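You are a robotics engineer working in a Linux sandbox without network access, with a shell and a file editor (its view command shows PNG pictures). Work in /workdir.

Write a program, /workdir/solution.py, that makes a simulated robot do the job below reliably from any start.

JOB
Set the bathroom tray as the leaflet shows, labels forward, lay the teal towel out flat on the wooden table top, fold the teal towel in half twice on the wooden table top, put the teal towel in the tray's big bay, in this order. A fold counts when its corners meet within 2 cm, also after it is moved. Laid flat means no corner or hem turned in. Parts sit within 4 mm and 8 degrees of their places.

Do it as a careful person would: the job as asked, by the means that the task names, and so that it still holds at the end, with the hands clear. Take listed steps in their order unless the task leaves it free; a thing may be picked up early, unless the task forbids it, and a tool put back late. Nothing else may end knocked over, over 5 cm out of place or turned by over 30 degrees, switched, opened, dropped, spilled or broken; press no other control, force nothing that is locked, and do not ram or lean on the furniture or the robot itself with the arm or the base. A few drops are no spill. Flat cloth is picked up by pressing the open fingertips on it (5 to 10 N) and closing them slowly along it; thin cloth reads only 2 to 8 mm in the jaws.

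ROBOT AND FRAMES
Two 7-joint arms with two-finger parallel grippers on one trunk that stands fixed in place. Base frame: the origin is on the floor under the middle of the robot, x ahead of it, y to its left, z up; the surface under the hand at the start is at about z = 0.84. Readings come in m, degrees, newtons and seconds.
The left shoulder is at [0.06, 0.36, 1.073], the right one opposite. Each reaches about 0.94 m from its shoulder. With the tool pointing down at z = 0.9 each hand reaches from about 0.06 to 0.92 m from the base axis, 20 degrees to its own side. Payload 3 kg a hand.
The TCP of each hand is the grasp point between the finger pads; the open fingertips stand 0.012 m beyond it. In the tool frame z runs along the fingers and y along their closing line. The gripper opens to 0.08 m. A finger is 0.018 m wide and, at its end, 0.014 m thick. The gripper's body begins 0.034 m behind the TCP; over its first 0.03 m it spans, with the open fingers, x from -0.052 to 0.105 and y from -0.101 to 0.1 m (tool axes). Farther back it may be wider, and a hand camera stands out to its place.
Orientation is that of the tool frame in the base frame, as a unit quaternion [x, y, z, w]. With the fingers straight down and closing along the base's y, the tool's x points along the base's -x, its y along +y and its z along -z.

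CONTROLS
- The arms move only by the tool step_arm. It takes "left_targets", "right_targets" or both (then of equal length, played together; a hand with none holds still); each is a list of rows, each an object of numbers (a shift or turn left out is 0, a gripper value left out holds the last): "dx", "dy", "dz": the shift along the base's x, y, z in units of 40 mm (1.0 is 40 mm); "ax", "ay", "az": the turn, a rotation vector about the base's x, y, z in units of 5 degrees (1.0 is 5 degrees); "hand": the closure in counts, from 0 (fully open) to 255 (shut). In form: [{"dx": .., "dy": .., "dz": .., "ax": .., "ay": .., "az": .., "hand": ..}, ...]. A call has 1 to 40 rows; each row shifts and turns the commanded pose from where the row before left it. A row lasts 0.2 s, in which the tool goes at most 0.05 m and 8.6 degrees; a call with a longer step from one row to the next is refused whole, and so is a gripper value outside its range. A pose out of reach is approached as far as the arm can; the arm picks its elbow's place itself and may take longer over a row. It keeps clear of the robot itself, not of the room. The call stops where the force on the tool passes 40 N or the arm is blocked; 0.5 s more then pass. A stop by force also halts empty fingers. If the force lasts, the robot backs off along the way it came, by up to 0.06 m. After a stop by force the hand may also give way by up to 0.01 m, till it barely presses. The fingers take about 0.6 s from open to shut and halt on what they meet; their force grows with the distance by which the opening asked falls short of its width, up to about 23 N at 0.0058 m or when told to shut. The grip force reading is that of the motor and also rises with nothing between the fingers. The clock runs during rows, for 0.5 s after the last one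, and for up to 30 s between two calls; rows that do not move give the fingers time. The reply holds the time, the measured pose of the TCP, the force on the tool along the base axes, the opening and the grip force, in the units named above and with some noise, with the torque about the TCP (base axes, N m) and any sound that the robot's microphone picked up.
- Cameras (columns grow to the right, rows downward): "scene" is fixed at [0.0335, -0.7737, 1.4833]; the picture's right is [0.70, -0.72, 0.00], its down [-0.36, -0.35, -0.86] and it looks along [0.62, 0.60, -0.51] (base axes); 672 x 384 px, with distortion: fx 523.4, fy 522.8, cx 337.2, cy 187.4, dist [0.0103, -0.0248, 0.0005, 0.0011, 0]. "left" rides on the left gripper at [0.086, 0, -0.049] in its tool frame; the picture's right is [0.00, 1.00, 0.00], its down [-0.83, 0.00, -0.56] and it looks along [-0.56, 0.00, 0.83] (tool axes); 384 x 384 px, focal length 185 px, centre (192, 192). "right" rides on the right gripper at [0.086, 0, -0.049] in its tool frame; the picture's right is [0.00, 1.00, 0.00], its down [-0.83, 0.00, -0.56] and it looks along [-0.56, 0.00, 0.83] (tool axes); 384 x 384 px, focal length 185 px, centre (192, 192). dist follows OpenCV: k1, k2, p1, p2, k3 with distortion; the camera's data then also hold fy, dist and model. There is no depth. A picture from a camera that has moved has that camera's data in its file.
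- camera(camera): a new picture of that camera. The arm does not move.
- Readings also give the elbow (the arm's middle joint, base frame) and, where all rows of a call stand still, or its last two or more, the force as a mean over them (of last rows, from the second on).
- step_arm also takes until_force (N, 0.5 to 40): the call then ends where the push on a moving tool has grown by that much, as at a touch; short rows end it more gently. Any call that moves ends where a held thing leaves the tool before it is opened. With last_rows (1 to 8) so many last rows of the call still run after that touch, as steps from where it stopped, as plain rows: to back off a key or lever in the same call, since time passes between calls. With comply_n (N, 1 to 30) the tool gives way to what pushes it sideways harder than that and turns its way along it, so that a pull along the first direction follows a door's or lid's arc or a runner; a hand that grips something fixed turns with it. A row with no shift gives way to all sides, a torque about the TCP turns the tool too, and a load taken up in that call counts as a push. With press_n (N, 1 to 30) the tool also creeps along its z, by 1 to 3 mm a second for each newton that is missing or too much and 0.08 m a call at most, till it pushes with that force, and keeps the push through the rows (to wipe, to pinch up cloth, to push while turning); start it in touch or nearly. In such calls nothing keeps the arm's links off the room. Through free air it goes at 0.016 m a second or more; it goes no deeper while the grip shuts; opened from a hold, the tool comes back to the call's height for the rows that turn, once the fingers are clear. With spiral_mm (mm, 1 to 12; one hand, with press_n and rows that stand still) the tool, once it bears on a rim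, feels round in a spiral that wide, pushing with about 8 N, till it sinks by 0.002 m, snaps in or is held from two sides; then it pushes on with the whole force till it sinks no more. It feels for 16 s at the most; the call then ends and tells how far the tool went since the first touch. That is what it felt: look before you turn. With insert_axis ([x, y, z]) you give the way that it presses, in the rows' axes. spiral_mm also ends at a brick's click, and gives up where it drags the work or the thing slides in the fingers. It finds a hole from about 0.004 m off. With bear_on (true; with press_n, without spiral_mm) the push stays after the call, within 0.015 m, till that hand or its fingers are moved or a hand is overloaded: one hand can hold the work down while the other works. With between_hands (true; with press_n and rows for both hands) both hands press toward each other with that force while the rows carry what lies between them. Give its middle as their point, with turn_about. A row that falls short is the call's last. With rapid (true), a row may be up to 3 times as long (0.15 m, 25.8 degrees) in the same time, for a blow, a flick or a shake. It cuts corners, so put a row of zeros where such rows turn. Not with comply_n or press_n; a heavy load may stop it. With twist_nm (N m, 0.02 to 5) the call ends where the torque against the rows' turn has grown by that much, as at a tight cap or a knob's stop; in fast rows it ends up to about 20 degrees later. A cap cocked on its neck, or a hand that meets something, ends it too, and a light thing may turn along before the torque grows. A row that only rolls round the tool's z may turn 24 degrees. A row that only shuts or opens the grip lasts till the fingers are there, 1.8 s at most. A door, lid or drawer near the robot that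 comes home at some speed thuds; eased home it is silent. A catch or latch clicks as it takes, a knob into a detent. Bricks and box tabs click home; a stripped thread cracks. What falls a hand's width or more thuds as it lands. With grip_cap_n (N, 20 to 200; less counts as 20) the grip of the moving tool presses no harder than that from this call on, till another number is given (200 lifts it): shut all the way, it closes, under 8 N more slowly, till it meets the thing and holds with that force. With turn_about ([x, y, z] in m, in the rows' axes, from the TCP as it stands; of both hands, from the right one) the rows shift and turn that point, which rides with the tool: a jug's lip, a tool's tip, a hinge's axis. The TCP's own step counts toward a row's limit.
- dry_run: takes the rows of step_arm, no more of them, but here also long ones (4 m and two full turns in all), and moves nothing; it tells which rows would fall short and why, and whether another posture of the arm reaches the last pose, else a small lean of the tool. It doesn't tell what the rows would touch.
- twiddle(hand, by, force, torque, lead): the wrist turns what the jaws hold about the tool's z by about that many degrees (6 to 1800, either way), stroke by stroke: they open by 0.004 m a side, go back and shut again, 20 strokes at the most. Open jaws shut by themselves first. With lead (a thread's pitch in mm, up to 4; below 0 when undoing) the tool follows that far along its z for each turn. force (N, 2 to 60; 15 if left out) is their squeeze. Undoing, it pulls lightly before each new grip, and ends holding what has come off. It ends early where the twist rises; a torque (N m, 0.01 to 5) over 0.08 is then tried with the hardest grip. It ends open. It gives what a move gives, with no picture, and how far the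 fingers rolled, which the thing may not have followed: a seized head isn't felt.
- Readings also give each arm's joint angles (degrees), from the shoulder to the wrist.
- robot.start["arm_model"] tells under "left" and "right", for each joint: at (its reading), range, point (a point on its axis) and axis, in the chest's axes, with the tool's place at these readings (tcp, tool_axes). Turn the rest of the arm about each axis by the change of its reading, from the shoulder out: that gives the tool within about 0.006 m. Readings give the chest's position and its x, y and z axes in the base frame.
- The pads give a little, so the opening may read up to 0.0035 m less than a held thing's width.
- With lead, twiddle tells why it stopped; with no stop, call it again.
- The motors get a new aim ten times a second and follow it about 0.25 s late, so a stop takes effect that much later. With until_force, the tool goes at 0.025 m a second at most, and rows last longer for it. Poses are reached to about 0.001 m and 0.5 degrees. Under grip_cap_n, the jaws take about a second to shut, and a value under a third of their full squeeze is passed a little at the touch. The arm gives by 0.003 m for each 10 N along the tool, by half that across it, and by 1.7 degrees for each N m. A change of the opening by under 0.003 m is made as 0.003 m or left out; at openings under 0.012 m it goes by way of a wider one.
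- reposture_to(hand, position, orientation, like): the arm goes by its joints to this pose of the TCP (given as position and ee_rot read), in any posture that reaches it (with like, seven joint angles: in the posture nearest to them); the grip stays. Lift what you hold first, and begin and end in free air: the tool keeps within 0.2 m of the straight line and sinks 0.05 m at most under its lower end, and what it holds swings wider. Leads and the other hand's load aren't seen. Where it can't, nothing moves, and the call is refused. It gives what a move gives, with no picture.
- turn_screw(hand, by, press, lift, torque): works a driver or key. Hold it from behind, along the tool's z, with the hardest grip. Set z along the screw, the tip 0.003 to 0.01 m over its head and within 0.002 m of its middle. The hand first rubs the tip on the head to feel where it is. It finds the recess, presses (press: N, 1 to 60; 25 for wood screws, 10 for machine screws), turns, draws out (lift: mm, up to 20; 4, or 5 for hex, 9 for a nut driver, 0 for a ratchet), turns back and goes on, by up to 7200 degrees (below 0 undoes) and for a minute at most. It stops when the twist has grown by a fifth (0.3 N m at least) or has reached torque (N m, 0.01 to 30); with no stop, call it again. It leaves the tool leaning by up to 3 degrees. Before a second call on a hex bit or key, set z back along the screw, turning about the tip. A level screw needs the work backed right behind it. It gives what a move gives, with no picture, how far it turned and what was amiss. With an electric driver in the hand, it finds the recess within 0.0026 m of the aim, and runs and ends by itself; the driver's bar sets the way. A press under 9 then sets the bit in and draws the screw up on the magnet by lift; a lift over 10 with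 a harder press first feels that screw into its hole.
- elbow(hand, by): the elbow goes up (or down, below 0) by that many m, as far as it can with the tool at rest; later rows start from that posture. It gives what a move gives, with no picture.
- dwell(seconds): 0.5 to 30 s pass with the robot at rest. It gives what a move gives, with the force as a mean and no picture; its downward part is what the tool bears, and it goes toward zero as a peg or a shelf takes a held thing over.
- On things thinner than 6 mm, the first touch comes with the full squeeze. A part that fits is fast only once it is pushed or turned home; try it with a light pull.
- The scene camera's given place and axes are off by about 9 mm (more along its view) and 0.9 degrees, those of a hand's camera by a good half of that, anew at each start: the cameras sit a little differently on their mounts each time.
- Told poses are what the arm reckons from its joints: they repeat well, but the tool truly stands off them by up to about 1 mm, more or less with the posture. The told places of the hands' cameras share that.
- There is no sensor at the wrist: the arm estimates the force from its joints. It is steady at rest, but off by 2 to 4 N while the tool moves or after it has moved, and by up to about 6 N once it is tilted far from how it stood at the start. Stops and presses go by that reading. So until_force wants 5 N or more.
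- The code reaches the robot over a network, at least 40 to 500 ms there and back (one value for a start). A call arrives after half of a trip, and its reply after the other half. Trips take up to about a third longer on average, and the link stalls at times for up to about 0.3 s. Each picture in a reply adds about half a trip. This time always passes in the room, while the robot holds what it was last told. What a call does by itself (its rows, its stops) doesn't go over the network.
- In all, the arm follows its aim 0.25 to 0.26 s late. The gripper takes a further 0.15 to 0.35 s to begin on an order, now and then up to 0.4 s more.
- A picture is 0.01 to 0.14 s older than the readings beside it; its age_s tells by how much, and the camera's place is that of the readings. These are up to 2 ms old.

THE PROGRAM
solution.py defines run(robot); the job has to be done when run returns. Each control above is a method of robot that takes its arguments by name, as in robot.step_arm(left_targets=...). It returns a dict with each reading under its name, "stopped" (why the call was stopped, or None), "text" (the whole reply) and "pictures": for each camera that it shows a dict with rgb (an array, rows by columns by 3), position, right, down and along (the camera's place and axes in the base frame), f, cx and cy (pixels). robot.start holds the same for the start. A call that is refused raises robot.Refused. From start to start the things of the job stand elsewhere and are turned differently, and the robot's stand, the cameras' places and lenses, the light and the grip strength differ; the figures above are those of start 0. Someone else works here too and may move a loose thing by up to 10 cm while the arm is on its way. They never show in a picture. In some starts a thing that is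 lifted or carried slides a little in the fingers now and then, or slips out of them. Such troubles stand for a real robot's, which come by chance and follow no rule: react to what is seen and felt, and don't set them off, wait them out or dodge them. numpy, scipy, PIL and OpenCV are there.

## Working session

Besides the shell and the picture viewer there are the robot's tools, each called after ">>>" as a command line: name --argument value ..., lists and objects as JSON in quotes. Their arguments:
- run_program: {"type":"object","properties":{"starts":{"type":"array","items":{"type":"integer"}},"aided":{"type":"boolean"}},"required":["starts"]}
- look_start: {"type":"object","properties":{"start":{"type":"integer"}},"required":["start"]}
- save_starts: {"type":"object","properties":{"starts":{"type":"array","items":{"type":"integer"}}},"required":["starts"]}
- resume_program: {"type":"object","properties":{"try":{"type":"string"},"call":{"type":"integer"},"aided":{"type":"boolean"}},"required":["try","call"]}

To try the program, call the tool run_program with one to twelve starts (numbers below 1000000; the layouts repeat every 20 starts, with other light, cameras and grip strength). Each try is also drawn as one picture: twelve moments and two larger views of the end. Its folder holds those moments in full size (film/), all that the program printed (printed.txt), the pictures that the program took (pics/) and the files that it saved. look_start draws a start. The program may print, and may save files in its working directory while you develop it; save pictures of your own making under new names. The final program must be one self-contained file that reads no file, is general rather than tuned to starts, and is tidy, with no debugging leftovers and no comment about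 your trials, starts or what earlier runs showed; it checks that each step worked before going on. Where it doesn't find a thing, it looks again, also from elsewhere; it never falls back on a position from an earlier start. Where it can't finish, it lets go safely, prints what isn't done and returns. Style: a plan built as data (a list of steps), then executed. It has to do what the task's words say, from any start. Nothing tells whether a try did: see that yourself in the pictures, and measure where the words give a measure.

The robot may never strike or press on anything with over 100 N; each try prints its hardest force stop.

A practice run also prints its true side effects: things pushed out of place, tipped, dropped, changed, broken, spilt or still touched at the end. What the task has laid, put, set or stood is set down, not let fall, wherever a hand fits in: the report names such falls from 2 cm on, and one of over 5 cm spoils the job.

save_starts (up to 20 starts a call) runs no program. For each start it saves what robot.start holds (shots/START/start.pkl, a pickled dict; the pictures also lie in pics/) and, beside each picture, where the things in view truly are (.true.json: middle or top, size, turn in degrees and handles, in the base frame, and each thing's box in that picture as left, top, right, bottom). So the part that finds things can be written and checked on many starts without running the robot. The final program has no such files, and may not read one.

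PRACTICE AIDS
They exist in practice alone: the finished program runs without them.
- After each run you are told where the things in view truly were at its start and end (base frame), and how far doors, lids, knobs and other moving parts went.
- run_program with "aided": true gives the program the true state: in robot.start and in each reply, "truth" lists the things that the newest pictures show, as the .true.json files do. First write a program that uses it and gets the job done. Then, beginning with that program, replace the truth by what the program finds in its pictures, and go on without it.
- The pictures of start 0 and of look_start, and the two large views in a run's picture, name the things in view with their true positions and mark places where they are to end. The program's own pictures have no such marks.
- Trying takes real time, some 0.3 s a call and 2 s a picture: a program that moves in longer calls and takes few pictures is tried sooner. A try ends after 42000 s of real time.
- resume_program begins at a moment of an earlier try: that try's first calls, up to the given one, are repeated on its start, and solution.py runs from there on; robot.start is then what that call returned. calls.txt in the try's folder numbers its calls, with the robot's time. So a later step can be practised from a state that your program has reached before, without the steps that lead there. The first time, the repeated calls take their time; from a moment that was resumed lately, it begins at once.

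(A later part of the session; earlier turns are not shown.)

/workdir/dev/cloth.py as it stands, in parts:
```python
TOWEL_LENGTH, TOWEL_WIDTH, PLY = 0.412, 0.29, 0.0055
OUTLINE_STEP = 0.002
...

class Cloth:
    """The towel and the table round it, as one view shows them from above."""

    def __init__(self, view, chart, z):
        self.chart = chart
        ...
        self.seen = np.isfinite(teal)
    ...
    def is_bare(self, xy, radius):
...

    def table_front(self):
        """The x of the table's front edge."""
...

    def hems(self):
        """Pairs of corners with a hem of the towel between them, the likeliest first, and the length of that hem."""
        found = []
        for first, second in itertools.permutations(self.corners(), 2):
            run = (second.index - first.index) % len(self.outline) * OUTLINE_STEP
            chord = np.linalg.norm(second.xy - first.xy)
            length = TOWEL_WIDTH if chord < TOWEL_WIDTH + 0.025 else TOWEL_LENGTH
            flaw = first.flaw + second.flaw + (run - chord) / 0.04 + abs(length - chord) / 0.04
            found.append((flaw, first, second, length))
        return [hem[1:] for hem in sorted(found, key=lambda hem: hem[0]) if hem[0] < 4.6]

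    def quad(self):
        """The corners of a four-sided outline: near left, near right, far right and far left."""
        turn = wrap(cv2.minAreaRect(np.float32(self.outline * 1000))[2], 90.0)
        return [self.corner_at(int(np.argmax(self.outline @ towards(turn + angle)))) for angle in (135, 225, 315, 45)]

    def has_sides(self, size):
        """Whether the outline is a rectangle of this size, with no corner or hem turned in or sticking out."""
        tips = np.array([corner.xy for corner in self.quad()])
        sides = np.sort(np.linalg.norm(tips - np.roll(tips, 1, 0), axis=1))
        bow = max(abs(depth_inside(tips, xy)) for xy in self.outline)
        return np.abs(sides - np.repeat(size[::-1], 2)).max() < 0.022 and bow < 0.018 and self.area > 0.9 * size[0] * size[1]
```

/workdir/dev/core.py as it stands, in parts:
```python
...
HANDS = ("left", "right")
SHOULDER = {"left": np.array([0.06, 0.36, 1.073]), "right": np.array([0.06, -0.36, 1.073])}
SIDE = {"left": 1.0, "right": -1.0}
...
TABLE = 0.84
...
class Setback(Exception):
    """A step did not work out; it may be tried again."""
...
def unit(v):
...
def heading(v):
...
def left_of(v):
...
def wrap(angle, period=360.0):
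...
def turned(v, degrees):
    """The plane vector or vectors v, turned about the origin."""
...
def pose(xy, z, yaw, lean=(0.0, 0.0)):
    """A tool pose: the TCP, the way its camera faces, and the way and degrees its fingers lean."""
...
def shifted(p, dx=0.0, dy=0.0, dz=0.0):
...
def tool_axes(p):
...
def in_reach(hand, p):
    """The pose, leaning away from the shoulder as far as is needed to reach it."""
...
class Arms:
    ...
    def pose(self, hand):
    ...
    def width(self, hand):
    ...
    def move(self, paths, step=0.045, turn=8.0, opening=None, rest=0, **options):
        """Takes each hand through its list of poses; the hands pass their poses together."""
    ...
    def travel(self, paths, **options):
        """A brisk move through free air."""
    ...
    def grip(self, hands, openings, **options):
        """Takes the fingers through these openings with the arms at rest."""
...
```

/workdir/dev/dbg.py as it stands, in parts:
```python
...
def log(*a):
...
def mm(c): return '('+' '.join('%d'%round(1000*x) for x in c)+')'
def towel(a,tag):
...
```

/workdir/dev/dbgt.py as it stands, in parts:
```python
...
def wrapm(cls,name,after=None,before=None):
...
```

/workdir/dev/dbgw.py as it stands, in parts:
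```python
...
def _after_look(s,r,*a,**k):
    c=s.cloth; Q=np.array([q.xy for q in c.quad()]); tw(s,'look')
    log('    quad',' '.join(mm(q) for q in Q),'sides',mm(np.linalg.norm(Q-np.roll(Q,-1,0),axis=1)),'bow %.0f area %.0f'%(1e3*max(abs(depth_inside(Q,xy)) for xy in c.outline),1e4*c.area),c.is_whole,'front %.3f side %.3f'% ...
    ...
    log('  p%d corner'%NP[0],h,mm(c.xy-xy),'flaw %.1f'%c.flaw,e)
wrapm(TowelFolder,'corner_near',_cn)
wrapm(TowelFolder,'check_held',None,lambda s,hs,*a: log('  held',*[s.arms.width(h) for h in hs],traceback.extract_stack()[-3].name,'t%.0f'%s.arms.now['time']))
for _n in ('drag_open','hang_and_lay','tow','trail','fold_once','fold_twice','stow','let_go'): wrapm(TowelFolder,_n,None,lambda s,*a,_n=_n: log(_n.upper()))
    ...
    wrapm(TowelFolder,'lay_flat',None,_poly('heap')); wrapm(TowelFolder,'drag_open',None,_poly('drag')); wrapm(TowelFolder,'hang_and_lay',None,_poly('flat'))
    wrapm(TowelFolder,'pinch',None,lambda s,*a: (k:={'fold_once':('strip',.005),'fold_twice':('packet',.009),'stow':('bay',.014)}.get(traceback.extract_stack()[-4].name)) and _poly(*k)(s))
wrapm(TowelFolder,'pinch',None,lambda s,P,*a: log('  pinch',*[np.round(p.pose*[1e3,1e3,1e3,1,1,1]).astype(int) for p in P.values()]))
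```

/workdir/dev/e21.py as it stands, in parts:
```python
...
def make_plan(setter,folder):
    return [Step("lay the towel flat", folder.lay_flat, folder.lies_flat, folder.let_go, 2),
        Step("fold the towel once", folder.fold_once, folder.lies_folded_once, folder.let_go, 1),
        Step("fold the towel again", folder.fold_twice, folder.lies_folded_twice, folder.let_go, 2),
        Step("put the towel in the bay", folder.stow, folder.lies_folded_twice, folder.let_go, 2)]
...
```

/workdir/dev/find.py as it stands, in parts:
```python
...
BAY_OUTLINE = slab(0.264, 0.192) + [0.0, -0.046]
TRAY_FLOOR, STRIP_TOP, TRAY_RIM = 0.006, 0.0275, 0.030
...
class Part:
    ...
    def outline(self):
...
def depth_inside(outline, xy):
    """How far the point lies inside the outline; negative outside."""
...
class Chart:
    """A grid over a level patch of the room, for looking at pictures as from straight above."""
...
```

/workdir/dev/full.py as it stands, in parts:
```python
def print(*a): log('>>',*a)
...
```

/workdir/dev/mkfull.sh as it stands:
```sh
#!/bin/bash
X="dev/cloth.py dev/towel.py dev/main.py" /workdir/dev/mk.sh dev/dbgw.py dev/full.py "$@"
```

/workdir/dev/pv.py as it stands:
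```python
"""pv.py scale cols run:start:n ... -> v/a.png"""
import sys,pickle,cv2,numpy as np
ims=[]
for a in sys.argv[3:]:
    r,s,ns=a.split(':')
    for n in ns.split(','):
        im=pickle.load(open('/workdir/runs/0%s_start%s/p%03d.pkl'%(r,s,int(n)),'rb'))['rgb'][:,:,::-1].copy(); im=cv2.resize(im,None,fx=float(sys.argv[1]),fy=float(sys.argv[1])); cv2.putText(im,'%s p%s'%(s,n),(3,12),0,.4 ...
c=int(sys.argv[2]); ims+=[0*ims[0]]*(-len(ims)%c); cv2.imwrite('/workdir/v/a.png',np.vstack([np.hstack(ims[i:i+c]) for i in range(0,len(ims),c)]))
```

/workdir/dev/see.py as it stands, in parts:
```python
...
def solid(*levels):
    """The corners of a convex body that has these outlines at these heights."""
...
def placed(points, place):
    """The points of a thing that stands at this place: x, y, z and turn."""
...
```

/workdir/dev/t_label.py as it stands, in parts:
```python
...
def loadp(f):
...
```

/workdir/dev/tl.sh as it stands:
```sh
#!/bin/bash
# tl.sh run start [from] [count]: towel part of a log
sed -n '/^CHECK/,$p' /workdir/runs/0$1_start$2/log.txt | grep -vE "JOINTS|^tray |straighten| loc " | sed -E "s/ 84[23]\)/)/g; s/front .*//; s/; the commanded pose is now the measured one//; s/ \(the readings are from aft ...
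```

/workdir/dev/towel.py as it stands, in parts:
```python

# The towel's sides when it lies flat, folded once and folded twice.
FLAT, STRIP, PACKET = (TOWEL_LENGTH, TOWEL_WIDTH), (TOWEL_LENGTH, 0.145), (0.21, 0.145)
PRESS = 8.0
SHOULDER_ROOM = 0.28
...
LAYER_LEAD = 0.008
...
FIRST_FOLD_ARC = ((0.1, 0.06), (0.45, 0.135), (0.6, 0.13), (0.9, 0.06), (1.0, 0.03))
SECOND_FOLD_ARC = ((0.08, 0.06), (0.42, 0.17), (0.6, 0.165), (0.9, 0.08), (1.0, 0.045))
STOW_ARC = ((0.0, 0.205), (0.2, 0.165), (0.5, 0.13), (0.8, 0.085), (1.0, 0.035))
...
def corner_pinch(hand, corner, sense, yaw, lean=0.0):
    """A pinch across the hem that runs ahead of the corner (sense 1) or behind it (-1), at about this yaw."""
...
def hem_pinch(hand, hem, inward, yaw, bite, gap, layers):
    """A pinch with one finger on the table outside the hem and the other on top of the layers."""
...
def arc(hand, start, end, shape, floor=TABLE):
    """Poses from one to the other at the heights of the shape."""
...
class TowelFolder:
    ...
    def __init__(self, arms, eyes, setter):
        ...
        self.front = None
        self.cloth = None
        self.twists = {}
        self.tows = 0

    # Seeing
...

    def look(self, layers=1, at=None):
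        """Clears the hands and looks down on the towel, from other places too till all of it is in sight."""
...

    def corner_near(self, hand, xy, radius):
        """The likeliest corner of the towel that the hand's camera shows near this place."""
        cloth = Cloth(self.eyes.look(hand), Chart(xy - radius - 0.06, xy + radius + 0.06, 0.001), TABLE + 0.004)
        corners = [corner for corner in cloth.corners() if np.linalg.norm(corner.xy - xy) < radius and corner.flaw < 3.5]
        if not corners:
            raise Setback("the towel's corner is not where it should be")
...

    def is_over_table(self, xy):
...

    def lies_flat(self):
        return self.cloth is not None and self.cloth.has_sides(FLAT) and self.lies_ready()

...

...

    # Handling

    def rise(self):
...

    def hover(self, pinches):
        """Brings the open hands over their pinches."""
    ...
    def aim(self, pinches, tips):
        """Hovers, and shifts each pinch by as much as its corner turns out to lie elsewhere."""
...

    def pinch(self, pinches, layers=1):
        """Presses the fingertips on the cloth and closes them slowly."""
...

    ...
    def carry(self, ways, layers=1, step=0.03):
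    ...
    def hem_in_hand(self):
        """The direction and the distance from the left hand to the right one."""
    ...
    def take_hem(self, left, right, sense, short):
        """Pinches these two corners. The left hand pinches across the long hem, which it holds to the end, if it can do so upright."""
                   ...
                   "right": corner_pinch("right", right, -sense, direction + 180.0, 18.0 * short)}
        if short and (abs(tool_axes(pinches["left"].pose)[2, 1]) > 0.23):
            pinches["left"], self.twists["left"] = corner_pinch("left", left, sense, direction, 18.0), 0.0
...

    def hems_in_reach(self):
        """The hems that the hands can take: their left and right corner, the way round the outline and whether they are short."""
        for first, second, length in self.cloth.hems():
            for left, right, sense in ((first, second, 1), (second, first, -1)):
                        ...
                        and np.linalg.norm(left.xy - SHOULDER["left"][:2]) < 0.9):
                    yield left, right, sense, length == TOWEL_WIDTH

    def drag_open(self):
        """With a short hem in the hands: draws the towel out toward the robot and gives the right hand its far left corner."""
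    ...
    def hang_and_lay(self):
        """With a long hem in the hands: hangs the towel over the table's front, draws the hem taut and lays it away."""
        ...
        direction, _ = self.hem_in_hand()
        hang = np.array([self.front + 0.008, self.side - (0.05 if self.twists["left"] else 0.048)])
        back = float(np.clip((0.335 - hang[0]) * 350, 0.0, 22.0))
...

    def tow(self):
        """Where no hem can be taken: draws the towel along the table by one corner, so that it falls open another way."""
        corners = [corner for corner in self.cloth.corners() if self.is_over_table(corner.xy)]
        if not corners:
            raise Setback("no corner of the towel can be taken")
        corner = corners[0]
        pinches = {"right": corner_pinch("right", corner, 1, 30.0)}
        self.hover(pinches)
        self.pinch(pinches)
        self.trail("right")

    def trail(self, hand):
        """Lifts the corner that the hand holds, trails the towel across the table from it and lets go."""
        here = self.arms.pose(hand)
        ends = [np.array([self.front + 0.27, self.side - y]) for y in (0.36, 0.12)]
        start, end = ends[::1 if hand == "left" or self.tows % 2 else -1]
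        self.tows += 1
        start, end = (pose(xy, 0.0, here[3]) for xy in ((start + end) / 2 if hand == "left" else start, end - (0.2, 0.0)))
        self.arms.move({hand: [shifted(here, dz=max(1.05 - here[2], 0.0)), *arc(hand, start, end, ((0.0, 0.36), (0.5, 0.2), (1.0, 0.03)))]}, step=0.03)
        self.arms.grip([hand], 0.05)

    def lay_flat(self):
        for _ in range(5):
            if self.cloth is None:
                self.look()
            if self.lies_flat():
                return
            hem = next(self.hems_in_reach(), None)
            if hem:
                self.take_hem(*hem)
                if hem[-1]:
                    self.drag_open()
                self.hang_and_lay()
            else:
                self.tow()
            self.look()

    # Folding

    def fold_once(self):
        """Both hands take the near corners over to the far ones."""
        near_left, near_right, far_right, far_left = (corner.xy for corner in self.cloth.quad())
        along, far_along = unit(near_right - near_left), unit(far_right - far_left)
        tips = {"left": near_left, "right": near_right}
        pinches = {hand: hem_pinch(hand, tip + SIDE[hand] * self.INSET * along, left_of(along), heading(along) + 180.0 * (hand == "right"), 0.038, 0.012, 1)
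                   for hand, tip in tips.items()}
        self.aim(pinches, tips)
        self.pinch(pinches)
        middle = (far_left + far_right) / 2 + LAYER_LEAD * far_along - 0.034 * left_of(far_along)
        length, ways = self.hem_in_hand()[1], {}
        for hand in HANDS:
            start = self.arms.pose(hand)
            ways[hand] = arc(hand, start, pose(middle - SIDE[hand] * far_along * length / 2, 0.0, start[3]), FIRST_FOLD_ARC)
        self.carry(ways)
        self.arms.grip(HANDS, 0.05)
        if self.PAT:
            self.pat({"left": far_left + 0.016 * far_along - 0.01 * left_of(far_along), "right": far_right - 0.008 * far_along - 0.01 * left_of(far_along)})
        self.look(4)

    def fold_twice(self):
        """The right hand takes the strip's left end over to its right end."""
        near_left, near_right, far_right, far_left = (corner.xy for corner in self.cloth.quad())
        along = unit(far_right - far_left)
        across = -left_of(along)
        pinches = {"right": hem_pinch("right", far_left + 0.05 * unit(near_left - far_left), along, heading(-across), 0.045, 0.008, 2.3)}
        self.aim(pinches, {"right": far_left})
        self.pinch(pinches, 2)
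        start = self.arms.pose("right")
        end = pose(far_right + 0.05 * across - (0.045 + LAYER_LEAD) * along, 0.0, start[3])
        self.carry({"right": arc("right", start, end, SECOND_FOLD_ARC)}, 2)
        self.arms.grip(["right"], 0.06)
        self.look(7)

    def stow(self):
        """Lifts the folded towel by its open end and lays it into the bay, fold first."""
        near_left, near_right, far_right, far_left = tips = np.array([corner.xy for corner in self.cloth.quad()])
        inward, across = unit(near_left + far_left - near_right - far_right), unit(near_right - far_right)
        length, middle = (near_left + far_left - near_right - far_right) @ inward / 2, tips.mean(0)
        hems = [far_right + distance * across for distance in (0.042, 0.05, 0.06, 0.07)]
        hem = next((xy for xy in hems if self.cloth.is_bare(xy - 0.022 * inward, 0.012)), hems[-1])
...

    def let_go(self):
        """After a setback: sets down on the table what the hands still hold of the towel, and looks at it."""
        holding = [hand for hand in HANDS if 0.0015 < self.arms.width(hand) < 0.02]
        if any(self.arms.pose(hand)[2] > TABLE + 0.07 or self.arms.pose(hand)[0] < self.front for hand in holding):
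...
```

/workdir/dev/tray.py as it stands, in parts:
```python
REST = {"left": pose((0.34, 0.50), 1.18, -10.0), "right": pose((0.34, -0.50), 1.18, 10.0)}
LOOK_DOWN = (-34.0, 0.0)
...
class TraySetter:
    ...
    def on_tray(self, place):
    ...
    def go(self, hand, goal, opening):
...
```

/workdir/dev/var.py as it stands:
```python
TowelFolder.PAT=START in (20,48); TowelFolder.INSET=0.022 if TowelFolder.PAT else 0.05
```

```bash
cd /workdir; for s in 20 48 116; do echo == $s; W=140 dev/tl.sh 31 $s 1 70 | grep -vE "carry t|TRANSFER|took|inhand|landed|RAISE"; done
```

```text
== 20
CHECK
 p2 look t27 (641 -198) (567 -272) (389 -252) (569 -449) 0.35
    quad (389 -251) (506 -422) (669 -300) (653 -181) sides (207 204 120 273) bow 58 area 409 True 
  p3 corner left (-2 0) flaw 2.1 true(-2 2)
  p4 corner right (1 -1) flaw 0.5 true(1 -2)
  pinch [419, -267, 855, -7, 0, 0] [558, -427, 857, 146, -15, 10]
  held 0.007 0.0042 pinch t40
DRAG_OPEN
  p5 corner right (-18 14) flaw 0.6 true(1 2)
  p6 corner right (1 -2) flaw 0.8 true(1 0)
  pinch [602, -86, 855, 8, 0, 0]
  held 0.0048 pinch t64
HANG_AND_LAY
  stretch False 0.3772
 p7 look t83 (404 -471) (700 -477 844) (703 -72) (432 -57) 0.98
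    quad (436 -59) (407 -471) (698 -480) (704 -77) sides (414 291 404 269) bow 13 area 1176 True 
>> done: lay the towel flat
FOLD_ONCE
  p8 corner left (-5 -1) flaw 0.7 true(-1 -2)
  p9 corner right (-2 0) flaw 0.4 true(1 -1)
  pinch [442, -82, 855, -94, 0, 0] [419, -451, 855, 86, 0, 0]
  held 0.0045 0.0064 pinch t96
 p10 look t112 (701 -489 857) (704 -477 844) (712 -73) (712 -81 860) 0.51
    quad (573 -66) (560 -483) (701 -489) (714 -78) sides (417 141 411 141) bow 7 area 575 True 
>> done: fold the towel once
FOLD_TWICE
>> setback: fold the towel again: the towel's corner is not where it should be
   at [340, 500, 1180, -10, 0, 0] [662, -90, 919, -2, 0, -6] 0.0795 0.0529
LET_GO
 p13 look t118 (701 -489 857) (704 -477 844) (712 -73) (712 -81 860) 0.51
    quad (571 -63) (558 -488) (702 -495) (716 -75) sides (425 144 420 145) bow 8 area 600 True 
FOLD_TWICE
>> setback: fold the towel again: the towel's corner is not where it should be
END
== 48
CHECK
 p2 look t29 (541 -248) (467 -322) (289 -302) (469 -499) 0.35
    quad (290 -300) (405 -470) (570 -347) (554 -229) sides (205 206 119 274) bow 60 area 400 True 
  p3 corner left (-1 2) flaw 1.9 true(0 3)
  p4 corner right (2 -1) flaw 0.6 true(1 0)
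  pinch [321, -316, 856, -7, -5, 1] [458, -476, 857, 148, -15, 10]
  held 0.0062 0.0047 pinch t40
DRAG_OPEN
  p5 corner right (-12 15) flaw 0.5 true(0 1)
  p6 corner right (0 -1) flaw 0.7 true(0 1)
  pinch [508, -132, 855, 10, 0, 0]
  held 0.0047 pinch t64
HANG_AND_LAY
  stretch True 0.3719
 p7 look t85 (299 -523) (596 -527) (606 -117 844) (318 -107) 1
    quad (320 -108) (303 -521) (594 -523) (605 -116) sides (413 291 408 285) bow 10 area 1182 True 
>> done: lay the towel flat
FOLD_ONCE
  p8 corner left (0 3) flaw 0.6 true(2 1)
  p9 corner right (-2 -2) flaw 0.4 true(1 0)
  pinch [332, -128, 855, -92, 0, 0] [314, -501, 855, 88, 0, 0]
  held 0.0047 0.0065 pinch t100
 p10 look t118 (596 -531 855) (597 -527) (609 -118) (608 -123 858) 0.52
    quad (467 -113) (452 -526) (595 -529) (608 -125) sides (413 144 404 142) bow 10 area 574 True 
>> done: fold the towel once
FOLD_TWICE
>> setback: fold the towel again: the towel's corner is not where it should be
   at [339, 500, 1181, -10, 0, 0] [558, -138, 919, -2, 0, -6] 0.08 0.0533
LET_GO
 p13 look t125 (596 -531 855) (597 -527) (609 -118) (608 -123 858) 0.52
    quad (466 -107) (451 -531) (597 -533) (611 -121) sides (424 146 413 146) bow 9 area 602 True 
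FOLD_TWICE
>> setback: fold the towel again: the towel's corner is not where it should be
END
== 116
CHECK
 p2 look t36 (541 -348) (467 -422) (289 -402) (469 -599) 0.35
    quad (289 -400) (405 -569) (569 -446) (555 -327) sides (205 205 120 276) bow 58 area 402 True 
  p3 corner left (-2 1) flaw 2.1 true(-1 4)
  p4 corner right (2 -2) flaw 0.7 true(0 -1)
  pinch [320, -414, 862, -9, -6, -11] [458, -576, 857, 147, -15, 10]
  held 0 0.0042 pinch t45
>> setback: lay the towel flat: the left hand does not hold all that it should of the towel
   at [320, -415, 854, -9, -5, -11] [458, -576, 857, 147, -15, 10] 0 0.0042
LET_GO
 p6 look t54 (541 -348) (467 -422) (283 -425) (477 -618) 0.37
    quad (283 -423) (476 -615) (558 -479) (555 -327) sides (272 159 152 288) bow 50 area 438 True 
   NOTE ['left hand : row 13 (row 13: the arm would meet the other arm; short by 0.015 m and 0.0 degrees)'] w 0.0469 0.0465
>> setback: lay the towel flat: the left hand fell short of its goal
END
```

```bash
cd /workdir; W=140 dev/tl.sh 31 22 1 150 | grep -vE "carry t|TRANSFER|took|inhand|landed|RAISE|  pinch \[" | tail -n +5; python3 dev/pv.py 1.0 4 31:20:7,10,11 31:116:3 31:22:7,10,11 31:116:6
```

```text
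  p4 corner right (1 -3) flaw 0.5 true(1 -1)
  held 0.0064 0.0038 pinch t43
DRAG_OPEN
  p5 corner right (-20 15) flaw 0.4 true(1 -1)
  p6 corner right (2 -1) flaw 0.8 true(2 -1)
  held 0.0045 pinch t66
HANG_AND_LAY
  stretch True 0.3668
 p7 look t86 (302 -564) (598 -566) (594 -168 844) (330 -151) 0.96
    quad (330 -153) (305 -563) (596 -564) (589 -158) sides (411 291 406 259) bow 11 area 1160 True 
  p8 corner left (0 -12) flaw 1.1 true(-5 -2)
  p9 corner right (2 2) flaw 1.3 true(0 4)
  held 0.009 0.0043 pinch t96
HANG_AND_LAY
  stretch True 0.3558
 p11 look t115 (302 -554) (598 -566) (620 -160 844) (333 -143) 0.99
    quad (333 -145) (304 -553) (594 -565) (619 -160) sides (409 290 405 286) bow 10 area 1182 True 
  p12 corner left (1 -1) flaw 0.7 true(-1 -2)
  p13 corner right (3 1) flaw 1.2 true(-1 3)
  held 0.0043 0.0043 pinch t129
HANG_AND_LAY
  stretch True 0.3664
 p14 look t148 (304 -580) (601 -574) (596 -164) (301 -167) 1
    quad (302 -170) (306 -577) (597 -573) (595 -163) sides (407 291 410 293) bow 7 area 1199 True 
>> done: lay the towel flat
FOLD_ONCE
  p15 corner left (-1 4) flaw 0.7 true(0 0)
  p16 corner right (0 -1) flaw 0.3 true(2 2)
  held 0.0058 0.0056 pinch t161
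 p17 look t171 (601 -581 853) (601 -575) (592 -162) (601 -173 851) 0.51
    quad (455 -160) (457 -579) (599 -578) (599 -172) sides (419 143 406 145) bow 9 area 576 True 
>> done: fold the towel once
FOLD_TWICE
  p18 corner right (11 1) flaw 1.7 true(9 2)
  held 0.004 pinch t178
>> setback: fold the towel again: the right hand does not hold all that it should of the towel
   at [340, 501, 1180, -10, 0, 0] [560, -206, 858, 0, 0, -6] 0.08 0.004
LET_GO
 p20 look t184 (602 -577 852) (602 -571) (592 -157 845) (608 -210 848) 0.51
    quad (467 -162) (457 -580) (600 -578) (589 -157) sides (418 143 421 122) bow 15 area 597 True 
  p21 corner left (-4 -2) flaw 3.0 true(-129 -7)
  p22 corner right (-2 1) flaw 0.8 true(-148 -2)
  held 0.0048 0.0045 pinch t198
HANG_AND_LAY
  stretch True 0.3731
 p24 look t216 (504 -569) (426 -550 844) (528 -154) (559 -200) 0.46
    quad (529 -157) (431 -549) (587 -590) (637 -184) sides (404 161 409 111) bow 12 area 539 True 
  p25 corner left (-1 4) flaw 0.7 true(1 1)
  p26 corner right (-3 0) flaw 0.3 true(3 0)
  held 0.0034 0.0037 pinch t230
HANG_AND_LAY
  stretch False 0.3797
 p27 look t248 (293 -598) (581 -581 853) (575 -172 845) (282 -183) 1
    quad (284 -186) (295 -597) (583 -584) (574 -178) sides (411 287 406 291) bow 9 area 1192 True 
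>> done: lay the towel flat
FOLD_ONCE
  p28 corner left (-2 3) flaw 0.9 true(-1 0)
  p29 corner right (-2 -1) flaw 0.3 true(1 1)
  held 0.0043 0.0043 pinch t257
 p30 look t266 (582 -595 858) (583 -581 852) (572 -171 844) (580 -186 851) 0.52
    quad (434 -177) (443 -592) (579 -592) (576 -182) sides (415 136 410 142) bow 6 area 566 True 
>> done: fold the towel once
FOLD_TWICE
  p31 corner right (7 9) flaw 2.5 true(11 -3)
  held 0.0074 pinch t278
 p32 look t287 (583 -596 852) (585 -583 846) (567 -579 862) (574 -589 856) 0.27
    quad (434 -389) (431 -579) (578 -586) (576 -383) sides (189 148 204 142) bow 6 area 281 True 
>> done: fold the towel again
STOW
>> setback: put the towel in the bay: the towel's corner is not where it should be
   at [340, 500, 1180, -10, 0, 0] [508, -555, 924, 0, 0, 11] 0.0795 0.08
LET_GO
 p35 look t293 (583 -596 852) (585 -583 846) (567 -579 862) (574 -589 856) 0.27
    quad (431 -389) (427 -588) (583 -597) (580 -383) sides (199 156 214 150) bow 7 area 309 True 
END
```

View /workdir/v/a.png

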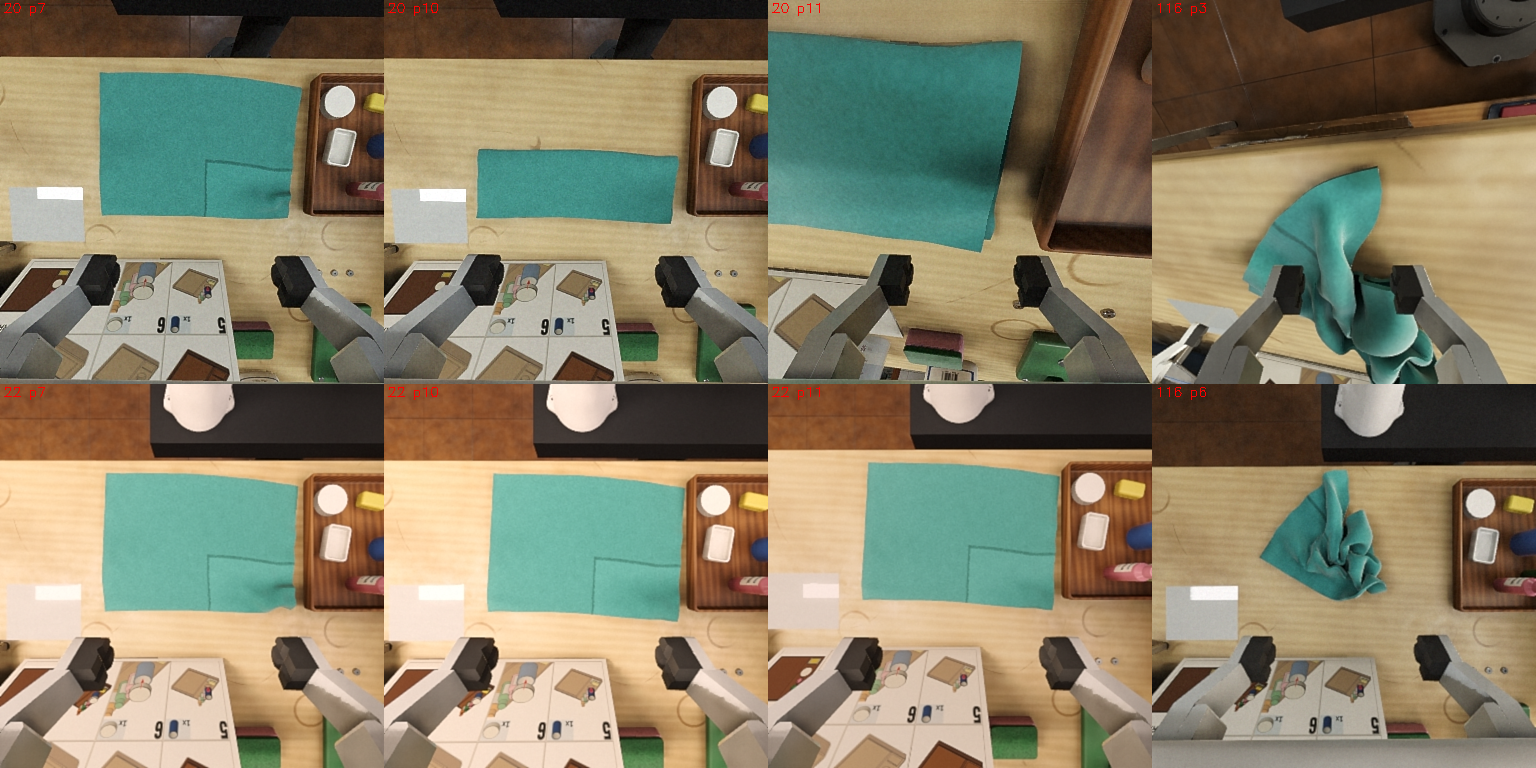

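```bash
cd /workdir; for d in runs/027_* runs/026_*; do echo "== $d"; grep -E "pinch|held|look" $d/log.txt | grep -v carry | head -7 | cut -c1-110 | tr '\n' '|'; echo; done; cat > /tmp/t2.py <<'E'
exec(open('/workdir/dev/t_label.py').read().split("if __name__")[0])
import builtins; print=builtins.print
v,p=loadp('/workdir/runs/031_start20/p002.pkl')
c=Cloth(v,Chart((.25,-.79),(.83,.18),.0015),TABLE+.004)
f,s,L=c.hems()[0]; A,B=(f,s) if f.xy[0]<s.xy[0] else (s,f); sense=1 if A is f else -1
print(heading(A.ahead),heading(A.behind),sense)
import copy
for sh in [(0,0),(-10,-10),(-5,-10),(-5,-5),(0,-15),(-10,-5),(0,-5),(-5,5),(-10,0),(-10,-15)]:
    a=copy.deepcopy(A); a.xy=A.xy+np.array(sh)/100; d=heading(B.xy-A.xy)
    p2=corner_pinch('left',a,-sense,d+90).pose; p1=corner_pinch('left',a,sense,d,18.).pose
    print(sh,'V2',np.round(p2[3:]),'tilt %.2f'%tool_axes(p2)[2,1],'V1',np.round(p1[3:]),'tilt %.2f'%tool_axes(p1)[2,1])
E
python3 /tmp/t2.py
```

```text
== runs/027_start100
 p8 look t30 (641 -198 843) (567 -272 843) (389 -252 843) (569 -449 843) 0.35|  pinch [418, -264, 855, -4, 0, 0] [556, -425, 858, 147, -15, 10]|  held 0.007 0.007 pinch t43|  pinch [673, -66, 855, 6, 0, 0]|SETBACK stopped in row 3 (right hand): the force on the tool passed its limit at 57 N (the readings are from a|
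== runs/027_start107
 p8 look t29 (641 -348 843) (567 -422 843) (389 -402 843) (569 -599 843) 0.35|  pinch [417, -416, 856, -6, 8, -18] [556, -576, 858, 148, -15, 10]|SETBACK stopped in row 3 (left hand): the force on the tool passed its limit at 40 N (the readings are from af|
== runs/027_start116
 p8 look t24 (541 -348 843) (467 -422 843) (289 -402 843) (469 -599 843) 0.35|  pinch [318, -416, 856, -9, -6, -11] [455, -575, 858, 147, -15, 10]|  held 0.0059 0.0059 pinch t38|  pinch [555, -228, 855, 13, 0, 0]|SETBACK stopped in row 3 (right hand): the force on the tool passed its limit at 54 N (the readings are from a|
== runs/027_start22
 p8 look t26 (541 -298 843) (467 -372 843) (289 -352 843) (469 -549 843) 0.35|  pinch [308, -378, 856, -76, 0, 3] [455, -526, 858, 148, -15, 10]|  held 0.0046 0.0054 pinch t40|  pinch [582, -198, 855, 5, 0, 0]|  held 0.0066 pinch t68|
== runs/026_start15
look (394 190 1180) [34, -34, -5, 135, -3, 79, 0] (-26 426 1381) (614 -330 1160) [0, 25, 3, 68, 1, 120, 4] (26|  DRY from look every row is in reach|
== runs/026_start16
look (343 89 1180) [3, -37, 31, 132, 19, 81, -4] (-76 324 1368) (564 -430 1160) [-11, 14, 6, 85, -5, 115, -6] |  DRY from look left hand would fall short: row 2 (row 2: the arm would meet the other arm; short by 0.043 m a|
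== runs/026_start7
look (444 90 1180) [34, -17, 2, 121, 0, 76, 5] (49 365 1399) (664 -430 1160) [-12, 37, 12, 50, -9, 123, -3] (3|  DRY from look every row is in reach|
== runs/026_start8
look (345 191 1180) [43, -42, -9, 140, -6, 82, 7] (-43 473 1362) (565 -329 1160) [8, 14, -6, 85, 2, 115, 2] (2|  DRY from look every row is in reach|
-75.63279412612702 -4.773493183858865 1
(0, 0) V2 [-5.  0.  0.] tilt 0.00 V1 [-76.   4. -17.] tilt -0.00
(-10, -10) V2 [-5. -6.  0.] tilt -0.00 V1 [-76.   1.  -6.] tilt 0.00
(-5, -10) V2 [-5.  0.  0.] tilt 0.00 V1 [-76.   4. -17.] tilt -0.00
(-5, -5) V2 [-5.  0.  0.] tilt 0.00 V1 [-76.   4. -17.] tilt -0.00
(0, -15) V2 [ -5.   9. -19.] tilt -0.31 V1 [-76.   7. -23.] tilt 0.02
(-10, -5) V2 [-5. -5.  0.] tilt -0.00 V1 [-76.   1.  -6.] tilt 0.00
(0, -5) V2 [-5.  0.  0.] tilt 0.00 V1 [-76.   4. -17.] tilt -0.00
(-5, 5) V2 [-5.  0.  0.] tilt 0.00 V1 [-76.   4. -17.] tilt -0.00
(-10, 0) V2 [-5. -1.  0.] tilt -0.00 V1 [-76.   1.  -6.] tilt 0.00
(-10, -15) V2 [ -5.  -6. -11.] tilt -0.19 V1 [-76.   3. -11.] tilt 0.00
```

```bash
cd /workdir; python3 - <<'E'
def sub(f,a,b):
    s=open(f).read(); assert s.count(a)==1,(f,a,s.count(a)); open(f,'w').write(s.replace(a,b))
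def between(f,a,b,new):
    s=open(f).read(); i=s.index(a); j=s.index(b,i); open(f,'w').write(s[:i]+new+s[j:])
T='dev/towel.py'; C='dev/cloth.py'
sub(T,'''# The towel's sides when it lies flat, folded once and folded twice.
FLAT, STRIP, PACKET = (TOWEL_LENGTH, TOWEL_WIDTH), (TOWEL_LENGTH, 0.145), (0.21, 0.145)
''','''# The towel when it lies flat, folded once and folded twice.
FLAT, STRIP, PACKET = Shape(TOWEL_LENGTH, TOWEL_WIDTH, 0.004, 0.022), Shape(0.415, 0.143, 0.011, 0.013), Shape(0.203, 0.146, 0.016, 0.014)
''')
sub(C,'''class Cloth:
''','''@dataclass(frozen=True)
class Shape:
    """How the towel should lie: its sides, the height of its outline, and by how much a side may be off."""
    length: float
    width: float
    height: float
    leeway: float


class Cloth:
''')
between(C,'    def has_sides','XXXX' if 0 else '        tips = np.array([corner.xy for corner in self.quad()])','''    def has_shape(self, shape):
        """Whether the outline is a rectangle of this size, with no corner or hem turned in or sticking out."""
''')
sub(C,'''        return np.abs(sides - np.repeat(size[::-1], 2)).max() < 0.022 and bow < 0.018 and self.area > 0.9 * size[0] * size[1]
''','''        error = np.abs(sides - np.repeat([shape.width, shape.length], 2)).max()
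        return error < shape.leeway and bow < 0.018 and self.area > 0.9 * shape.length * shape.width

    def hem_offset(self, xy, inward):
        """How far inward of this place the outline passes."""
        along, aside = ((self.outline - xy) @ np.c_[inward, left_of(inward)]).T
        near = along[(np.abs(aside) < 0.012) & (np.abs(along) < 0.03)]
        if not len(near):
            raise Setback("the towel's hem is not where it should be")
        return near.min()
''')
between(C,'    def hems(self)','    def quad','''    def hems(self):
        """Pairs of tips to lift the towel by, and whether a short hem lies between them.

        First come those that look like the ends of a hem, then the others, the farthest apart first."""
        found = []
        for first, second in itertools.permutations(self.corners(), 2):
            run = (second.index - first.index) % len(self.outline) * OUTLINE_STEP
            chord = np.linalg.norm(second.xy - first.xy)
            short = chord < TOWEL_WIDTH + 0.025
            flaw = first.flaw + second.flaw + (run - chord) / 0.04 + abs((TOWEL_WIDTH if short else TOWEL_LENGTH) - chord) / 0.04
            if flaw < 4.6:
                found.append((flaw, first, second, short))
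            elif chord > 0.27 and run <= len(self.outline) * OUTLINE_STEP / 2:
                found.append((100.0 + flaw / 2 - chord / 0.02, first, second, False))
        return [hem[1:] for hem in sorted(found, key=lambda hem: hem[0])]

''')
sub(T,'''        self.cloth = None
        self.twists = {}
        self.tows = 0
''','''        self.view = None
        self.twists = {}
        self.misses = 0
''')
between(T,'    def look(self','    def corner_near','''    def cloth(self, shape=FLAT):
        """The towel in the newest view from above, taken to be as high as this shape."""
        x = self.setter.tray[0]
        return Cloth(self.view, Chart((x - 0.3, self.side - 0.75), (x + 0.28, self.side + 0.22), 0.0015), TABLE + shape.height)

    def look(self, over=None):
        """Clears the hands and looks down on the towel, from other places too till all of it is in sight."""
        x, self.view = self.setter.tray[0], None
        over = np.array([x + 0.06, self.side - 0.24]) if over is None else over
        for _ in range(3):
            self.rise()
            at = (min(over[0] + 0.044, x + 0.17), over[1])
            self.arms.travel({"left": REST["left"], "right": in_reach("right", pose(at, 1.16, 0.0, LOOK_DOWN))}, opening=0.08, rest=1)
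            self.view = self.eyes.look("right")
            cloth = self.cloth()
            if cloth.is_whole:
                break
            over = np.array([cloth.outline[:, 0].max() - 0.07, cloth.middle[1]])
        if self.front is None:
            self.front = cloth.table_front()

    def close_look(self, hand, xy, radius):
        return Cloth(self.eyes.look(hand), Chart(xy - radius - 0.06, xy + radius + 0.06, 0.001), TABLE + FLAT.height)

''')
sub(T,'''        cloth = Cloth(self.eyes.look(hand), Chart(xy - radius - 0.06, xy + radius + 0.06, 0.001), TABLE + 0.004)
        corners = [corner for corner in cloth.corners() if np.linalg.norm(corner.xy - xy) < radius and corner.flaw < 3.5]
''','''        corners = [corner for corner in self.close_look(hand, xy, radius).corners() if np.linalg.norm(corner.xy - xy) < radius]
''')
between(T,'    def lies_flat','    # Handling','''    def tips(self, shape):
        """The towel's corners: near left, near right, far right and far left."""
        return np.array([corner.xy for corner in self.cloth(shape).quad()])

    def lies(self, shape):
        return self.view is not None and self.cloth(shape).has_shape(shape)

    def lies_flat(self):
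        """Whether the towel lies flat, and where the hands can get at its corners to fold it."""
        if not self.lies(FLAT):
            return False
        near_left, near_right, _, far_left = tips = self.tips(FLAT)
        reach = np.linalg.norm(far_left - SHOULDER["left"][:2])
        return all(map(self.is_over_table, tips)) and reach < 0.94 and abs(heading(near_right - near_left) + 90.0) < 20.0

    def lies_stowed(self):
        bay = placed(solid((BAY_OUTLINE, 0.0)), self.setter.tray)[:, :2]
        return self.lies(PACKET) and min(depth_inside(bay, xy) for xy in self.cloth(PACKET).outline) > -0.006

''')
sub(T,'''    def pinch(self, pinches, layers=1):''','''    def take_end(self, hem, inward, yaw, bite, layers):
        """The right hand pinches all layers of the folded towel, with one finger just outside the outermost."""
        pinch = hem_pinch("right", hem, inward, yaw, bite, 0.007, layers + 0.25)
        self.hover({"right": pinch})
        shift = inward * self.close_look("right", hem, 0.03).hem_offset(hem, inward)
        pinch.pose[:2] += shift
        self.pinch({"right": pinch}, layers)
        return hem + shift

    def pinch(self, pinches, layers=1):''')
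sub(T,'''abs(tool_axes(pinches["left"].pose)[2, 1]) > 0.23):''','''abs(tool_axes(pinches["left"].pose)[2, 1]) > 0.1):''')
sub(T,'''        for first, second, length in self.cloth.hems():''','''        for first, second, short in self.cloth().hems():''')
sub(T,'yield left, right, sense, length == TOWEL_WIDTH','yield left, right, sense, short')
sub(T,'self.side - (0.05 if self.twists["left"] else 0.048)])','self.side - 0.056])')
between(T,'    def tow(self)','    # Folding','''    def tow(self):
        """Where no two tips can be taken: draws the towel along the table by one, so that it falls open another way."""
        corners = [corner for corner in self.cloth().corners() if self.is_over_table(corner.xy)]
        if not corners:
            raise Setback("no corner of the towel can be taken")
        pinches = {"right": corner_pinch("right", corners[self.misses % len(corners)], 1, 30.0)}
        self.hover(pinches)
        self.pinch(pinches)
        self.trail("right")

    def trail(self, hand):
        """Lifts the tip that the hand holds, trails the towel across the table from it and lets go."""
        here = self.arms.pose(hand)
        ends = [(0.16, 0.03), (0.14, 0.46)] if hand == "right" else [(0.3, 0.22), (0.05, 0.05)]
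        start, end = (pose((self.front + x, self.side - y), 0.0, here[3]) for x, y in ends)
        way = arc(hand, start, end, ((0.0, 0.44), (0.35, 0.36), (0.75, 0.2), (1.0, 0.03)))
        self.arms.move({hand: [shifted(here, max(0.3 - here[0], 0.0), 0.0, 0.03), *way]}, step=0.03)
        self.arms.grip([hand], 0.05)

    def lay_flat(self):
        for _ in range(6):
            if self.view is None:
                self.look()
            if self.lies_flat():
                return
            hem = next(self.hems_in_reach(), None)
            self.misses += 1
            if hem and self.misses % 3:
                self.take_hem(*hem)
                if hem[-1]:
                    self.drag_open()
                self.hang_and_lay()
                self.misses = 0
            else:
                self.tow()
            self.look()

''')
between(T,'    def fold_once','    def let_go','''    def fold_once(self):
        """Both hands take the near corners over to the far ones."""
        near_left, near_right, far_right, far_left = self.tips(FLAT)
        along, far_along = unit(near_right - near_left), unit(far_right - far_left)
        tips = {"left": near_left, "right": near_right}
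        pinches = {hand: hem_pinch(hand, tip + SIDE[hand] * 0.05 * along, left_of(along), heading(along) + 180.0 * (hand == "right"), 0.038, 0.012, 1)
                   for hand, tip in tips.items()}
        self.aim(pinches, tips)
        self.pinch(pinches)
        middle = (far_left + far_right) / 2 + LAYER_LEAD * far_along - 0.036 * left_of(far_along)
        length, ways = self.hem_in_hand()[1], {}
        for hand in HANDS:
            start = self.arms.pose(hand)
            ways[hand] = arc(hand, start, pose(middle - SIDE[hand] * far_along * length / 2, 0.0, start[3]), FIRST_FOLD_ARC)
        self.carry(ways)
        self.arms.grip(HANDS, 0.05)
        self.look(middle)

    def fold_twice(self):
        """The right hand takes the strip's left end over to its right end."""
        near_left, _, far_right, far_left = self.tips(STRIP)
        along = unit(far_right - far_left)
        across = -left_of(along)
        self.take_end(far_left + 0.05 * unit(near_left - far_left), along, heading(-across), 0.047, 2)
        start = self.arms.pose("right")
        end = pose(far_right + 0.05 * across - (0.041 + LAYER_LEAD) * along, 0.0, start[3])
        self.carry({"right": arc("right", start, end, SECOND_FOLD_ARC)}, 2)
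        self.arms.grip(["right"], 0.06)
        self.look(end[:2] - 0.04 * along)

    def stow(self):
        """Lifts the folded towel by its open end and lays it into the bay, fold first."""
        near_left, near_right, far_right, far_left = tips = self.tips(PACKET)
        inward, across = unit(near_left + far_left - near_right - far_right), unit(near_right - far_right)
        length, middle, cloth = (near_left + far_left - near_right - far_right) @ inward / 2, tips.mean(0), self.cloth(PACKET)
        hems = [far_right + distance * across for distance in (0.042, 0.05, 0.06, 0.07)]
        hem = next((xy for xy in hems if cloth.is_bare(xy - 0.022 * inward, 0.012)), hems[-1])
        hem = self.take_end(hem, inward, heading(inward) - 90.0, 0.07, 4)
        start, bay = self.arms.pose("right"), self.setter.on_tray((*BAY_OUTLINE.mean(0), TRAY_FLOOR, 180.0))
        turn = wrap(bay[3] - heading(inward))
        first, last = (pose(bay[:2] + turned(hem + distance * inward - middle, turn), bay[2] + 0.26, start[3] + turn) for distance in (length, 0.05))
        self.carry({"right": [shifted(start, *(0.01 * inward), 0.035)]}, 4)
        lift = [pose(start[:2] + distance * inward, TABLE + z, start[3]) for distance, z in ((0.02, 0.08), (0.10, 0.18), (0.13, 0.26))]
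        self.carry({"right": [*lift, first]}, 4)
        self.carry({"right": arc("right", first, last, STOW_ARC, bay[2])}, 4, step=0.02)
        self.arms.grip(["right"], 0.07)
        self.look(bay[:2])

''')
sub(T,'if 0.0015 < self.arms.width(hand) < 0.02]','if 0.0015 < self.arms.width(hand) < 0.025]')
sub('dev/main.py','folder.lies_folded_once','partial(folder.lies, STRIP)')
sub('dev/main.py','folder.lies_folded_twice','partial(folder.lies, PACKET)')
s=open('dev/e21.py').read().replace('folder.lies_folded_once','partial(folder.lies, STRIP)').replace('folder.lies_folded_twice','partial(folder.lies, PACKET)'); open('dev/e21.py','w').write(s)
sub('dev/dbgw.py',"c=s.cloth; Q","a_=s.cloth().area; c=s.cloth(FLAT if a_>.075 else STRIP if a_>.048 else PACKET); Q")
sub('dev/dbgw.py',"wrapm(TowelFolder,'corner_near',_cn)","wrapm(TowelFolder,'corner_near',_cn)\nwrapm(Cloth,'hem_offset',lambda s,r,xy,i: log('  p%d hem'%NP[0],mm(xy),'shift %.0f'%(1e3*r)))")
E
echo > dev/var.py; dev/mkfull.sh dev/e21.py; for s in 20 116; do python3 dev/mock.py $s; cut -c1-120 /tmp/m_start$s/log.txt | grep -E ">>|Trace|Error|SETBACK| hem |quad" | head -12; done; python3 - <<'E'
import re
exec(open('/workdir/dev/t_label.py').read().split("if __name__")[0])
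import builtins; print=builtins.print
for s,n in ((20,10),(48,10),(22,17),(22,30),(22,32)):
    v,p=loadp('/workdir/runs/031_start%d/p%03d.pkl'%(s,n)); sh=STRIP if n!=32 else PACKET
    c=Cloth(v,Chart((.2,-.79),(.83,.18),.0015),TABLE+sh.height); Q=np.array([q.xy for q in c.quad()]); print(s,n,mm(np.linalg.norm(Q-np.roll(Q,-1,0),axis=1)),c.has_shape(sh),np.round(v.origin-v.tcp,3))
E
```

```text
1958 solution.py
mock ok, sim time 72
    quad (397 -258) (571 -445) (667 -355) (494 -171) sides (256 131 252 130) bow 57 area 407 True front 0.368 side -0.04
    quad (400 -78) (401 -489) (690 -490) (689 -78) sides (411 289 412 289) bow 2 area 1181 True front 0.368 side -0.041
>> done: lay the towel flat
    quad (547 -82) (545 -485) (688 -485) (686 -82) sides (403 142 404 140) bow 2 area 568 True front 0.368 side -0.041
>> done: fold the towel once
  p10 hem (636 -82) shift -4
>> setback: fold the towel again: the right hand does not hold all that it should of the towel
    quad (545 -82) (545 -486) (688 -485) (688 -80) sides (404 143 405 143) bow 2 area 571 True front 0.368 side -0.041
  p13 hem (638 -81) shift -3
>> setback: fold the towel again: the right hand does not hold all that it should of the towel
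mock ok, sim time 72
    quad (298 -407) (471 -596) (568 -504) (395 -321) sides (256 134 252 130) bow 58 area 408 True front 0.269 side -0.19
    quad (302 -228) (302 -637) (589 -637) (589 -228) sides (409 286 409 287) bow 1 area 1173 True front 0.269 side -0.19
>> done: lay the towel flat
    quad (448 -231) (448 -633) (589 -633) (589 -231) sides (402 141 402 141) bow 1 area 567 True front 0.269 side -0.190
>> done: fold the towel once
  p10 hem (539 -231) shift -4
>> setback: fold the towel again: the right hand does not hold all that it should of the towel
    quad (448 -231) (448 -634) (587 -634) (587 -231) sides (403 139 403 139) bow 1 area 563 True front 0.269 side -0.190
  p13 hem (537 -231) shift -4
>> setback: fold the towel again: the right hand does not hold all that it should of the towel
20 10 (419 144 413 141) True [-0.048 -0.002  0.082]
48 10 (416 144 407 142) True [-0.047  0.002  0.078]
22 17 (421 142 407 146) True [-0.038 -0.002  0.082]
22 30 (417 137 411 143) True [-0.039 -0.002  0.081]
22 32 (194 151 207 145) True [-0.039 -0.001  0.081]
```

```bash
cd /workdir; sed -i "s/\.get(traceback.extract_stack()\[-4\].name))/.get(next((f.name for f in traceback.extract_stack() if f.name in ('fold_once','fold_twice','stow')),'')))/" dev/dbgw.py; sed -i 's/folder.let_go, 2),\n        Step("fold the towel once"//' dev/e21.py; sed -i 's/^                self.take_hem(\*hem)/&/' dev/towel.py; dev/mkfull.sh dev/e21.py; for s in 20 116; do python3 dev/mock.py $s; cut -c1-120 /tmp/m_start$s/log.txt | grep -E ">>|Trace|Error|SETBACK|JOINT" | head -12; done
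```

```text
1958 solution.py
mock ok, sim time 89
>> done: lay the towel flat
>> done: fold the towel once
>> done: fold the towel again
>> done: put the towel in the bay
mock ok, sim time 88
>> done: lay the towel flat
>> done: fold the towel once
>> done: fold the towel again
>> done: put the towel in the bay
```

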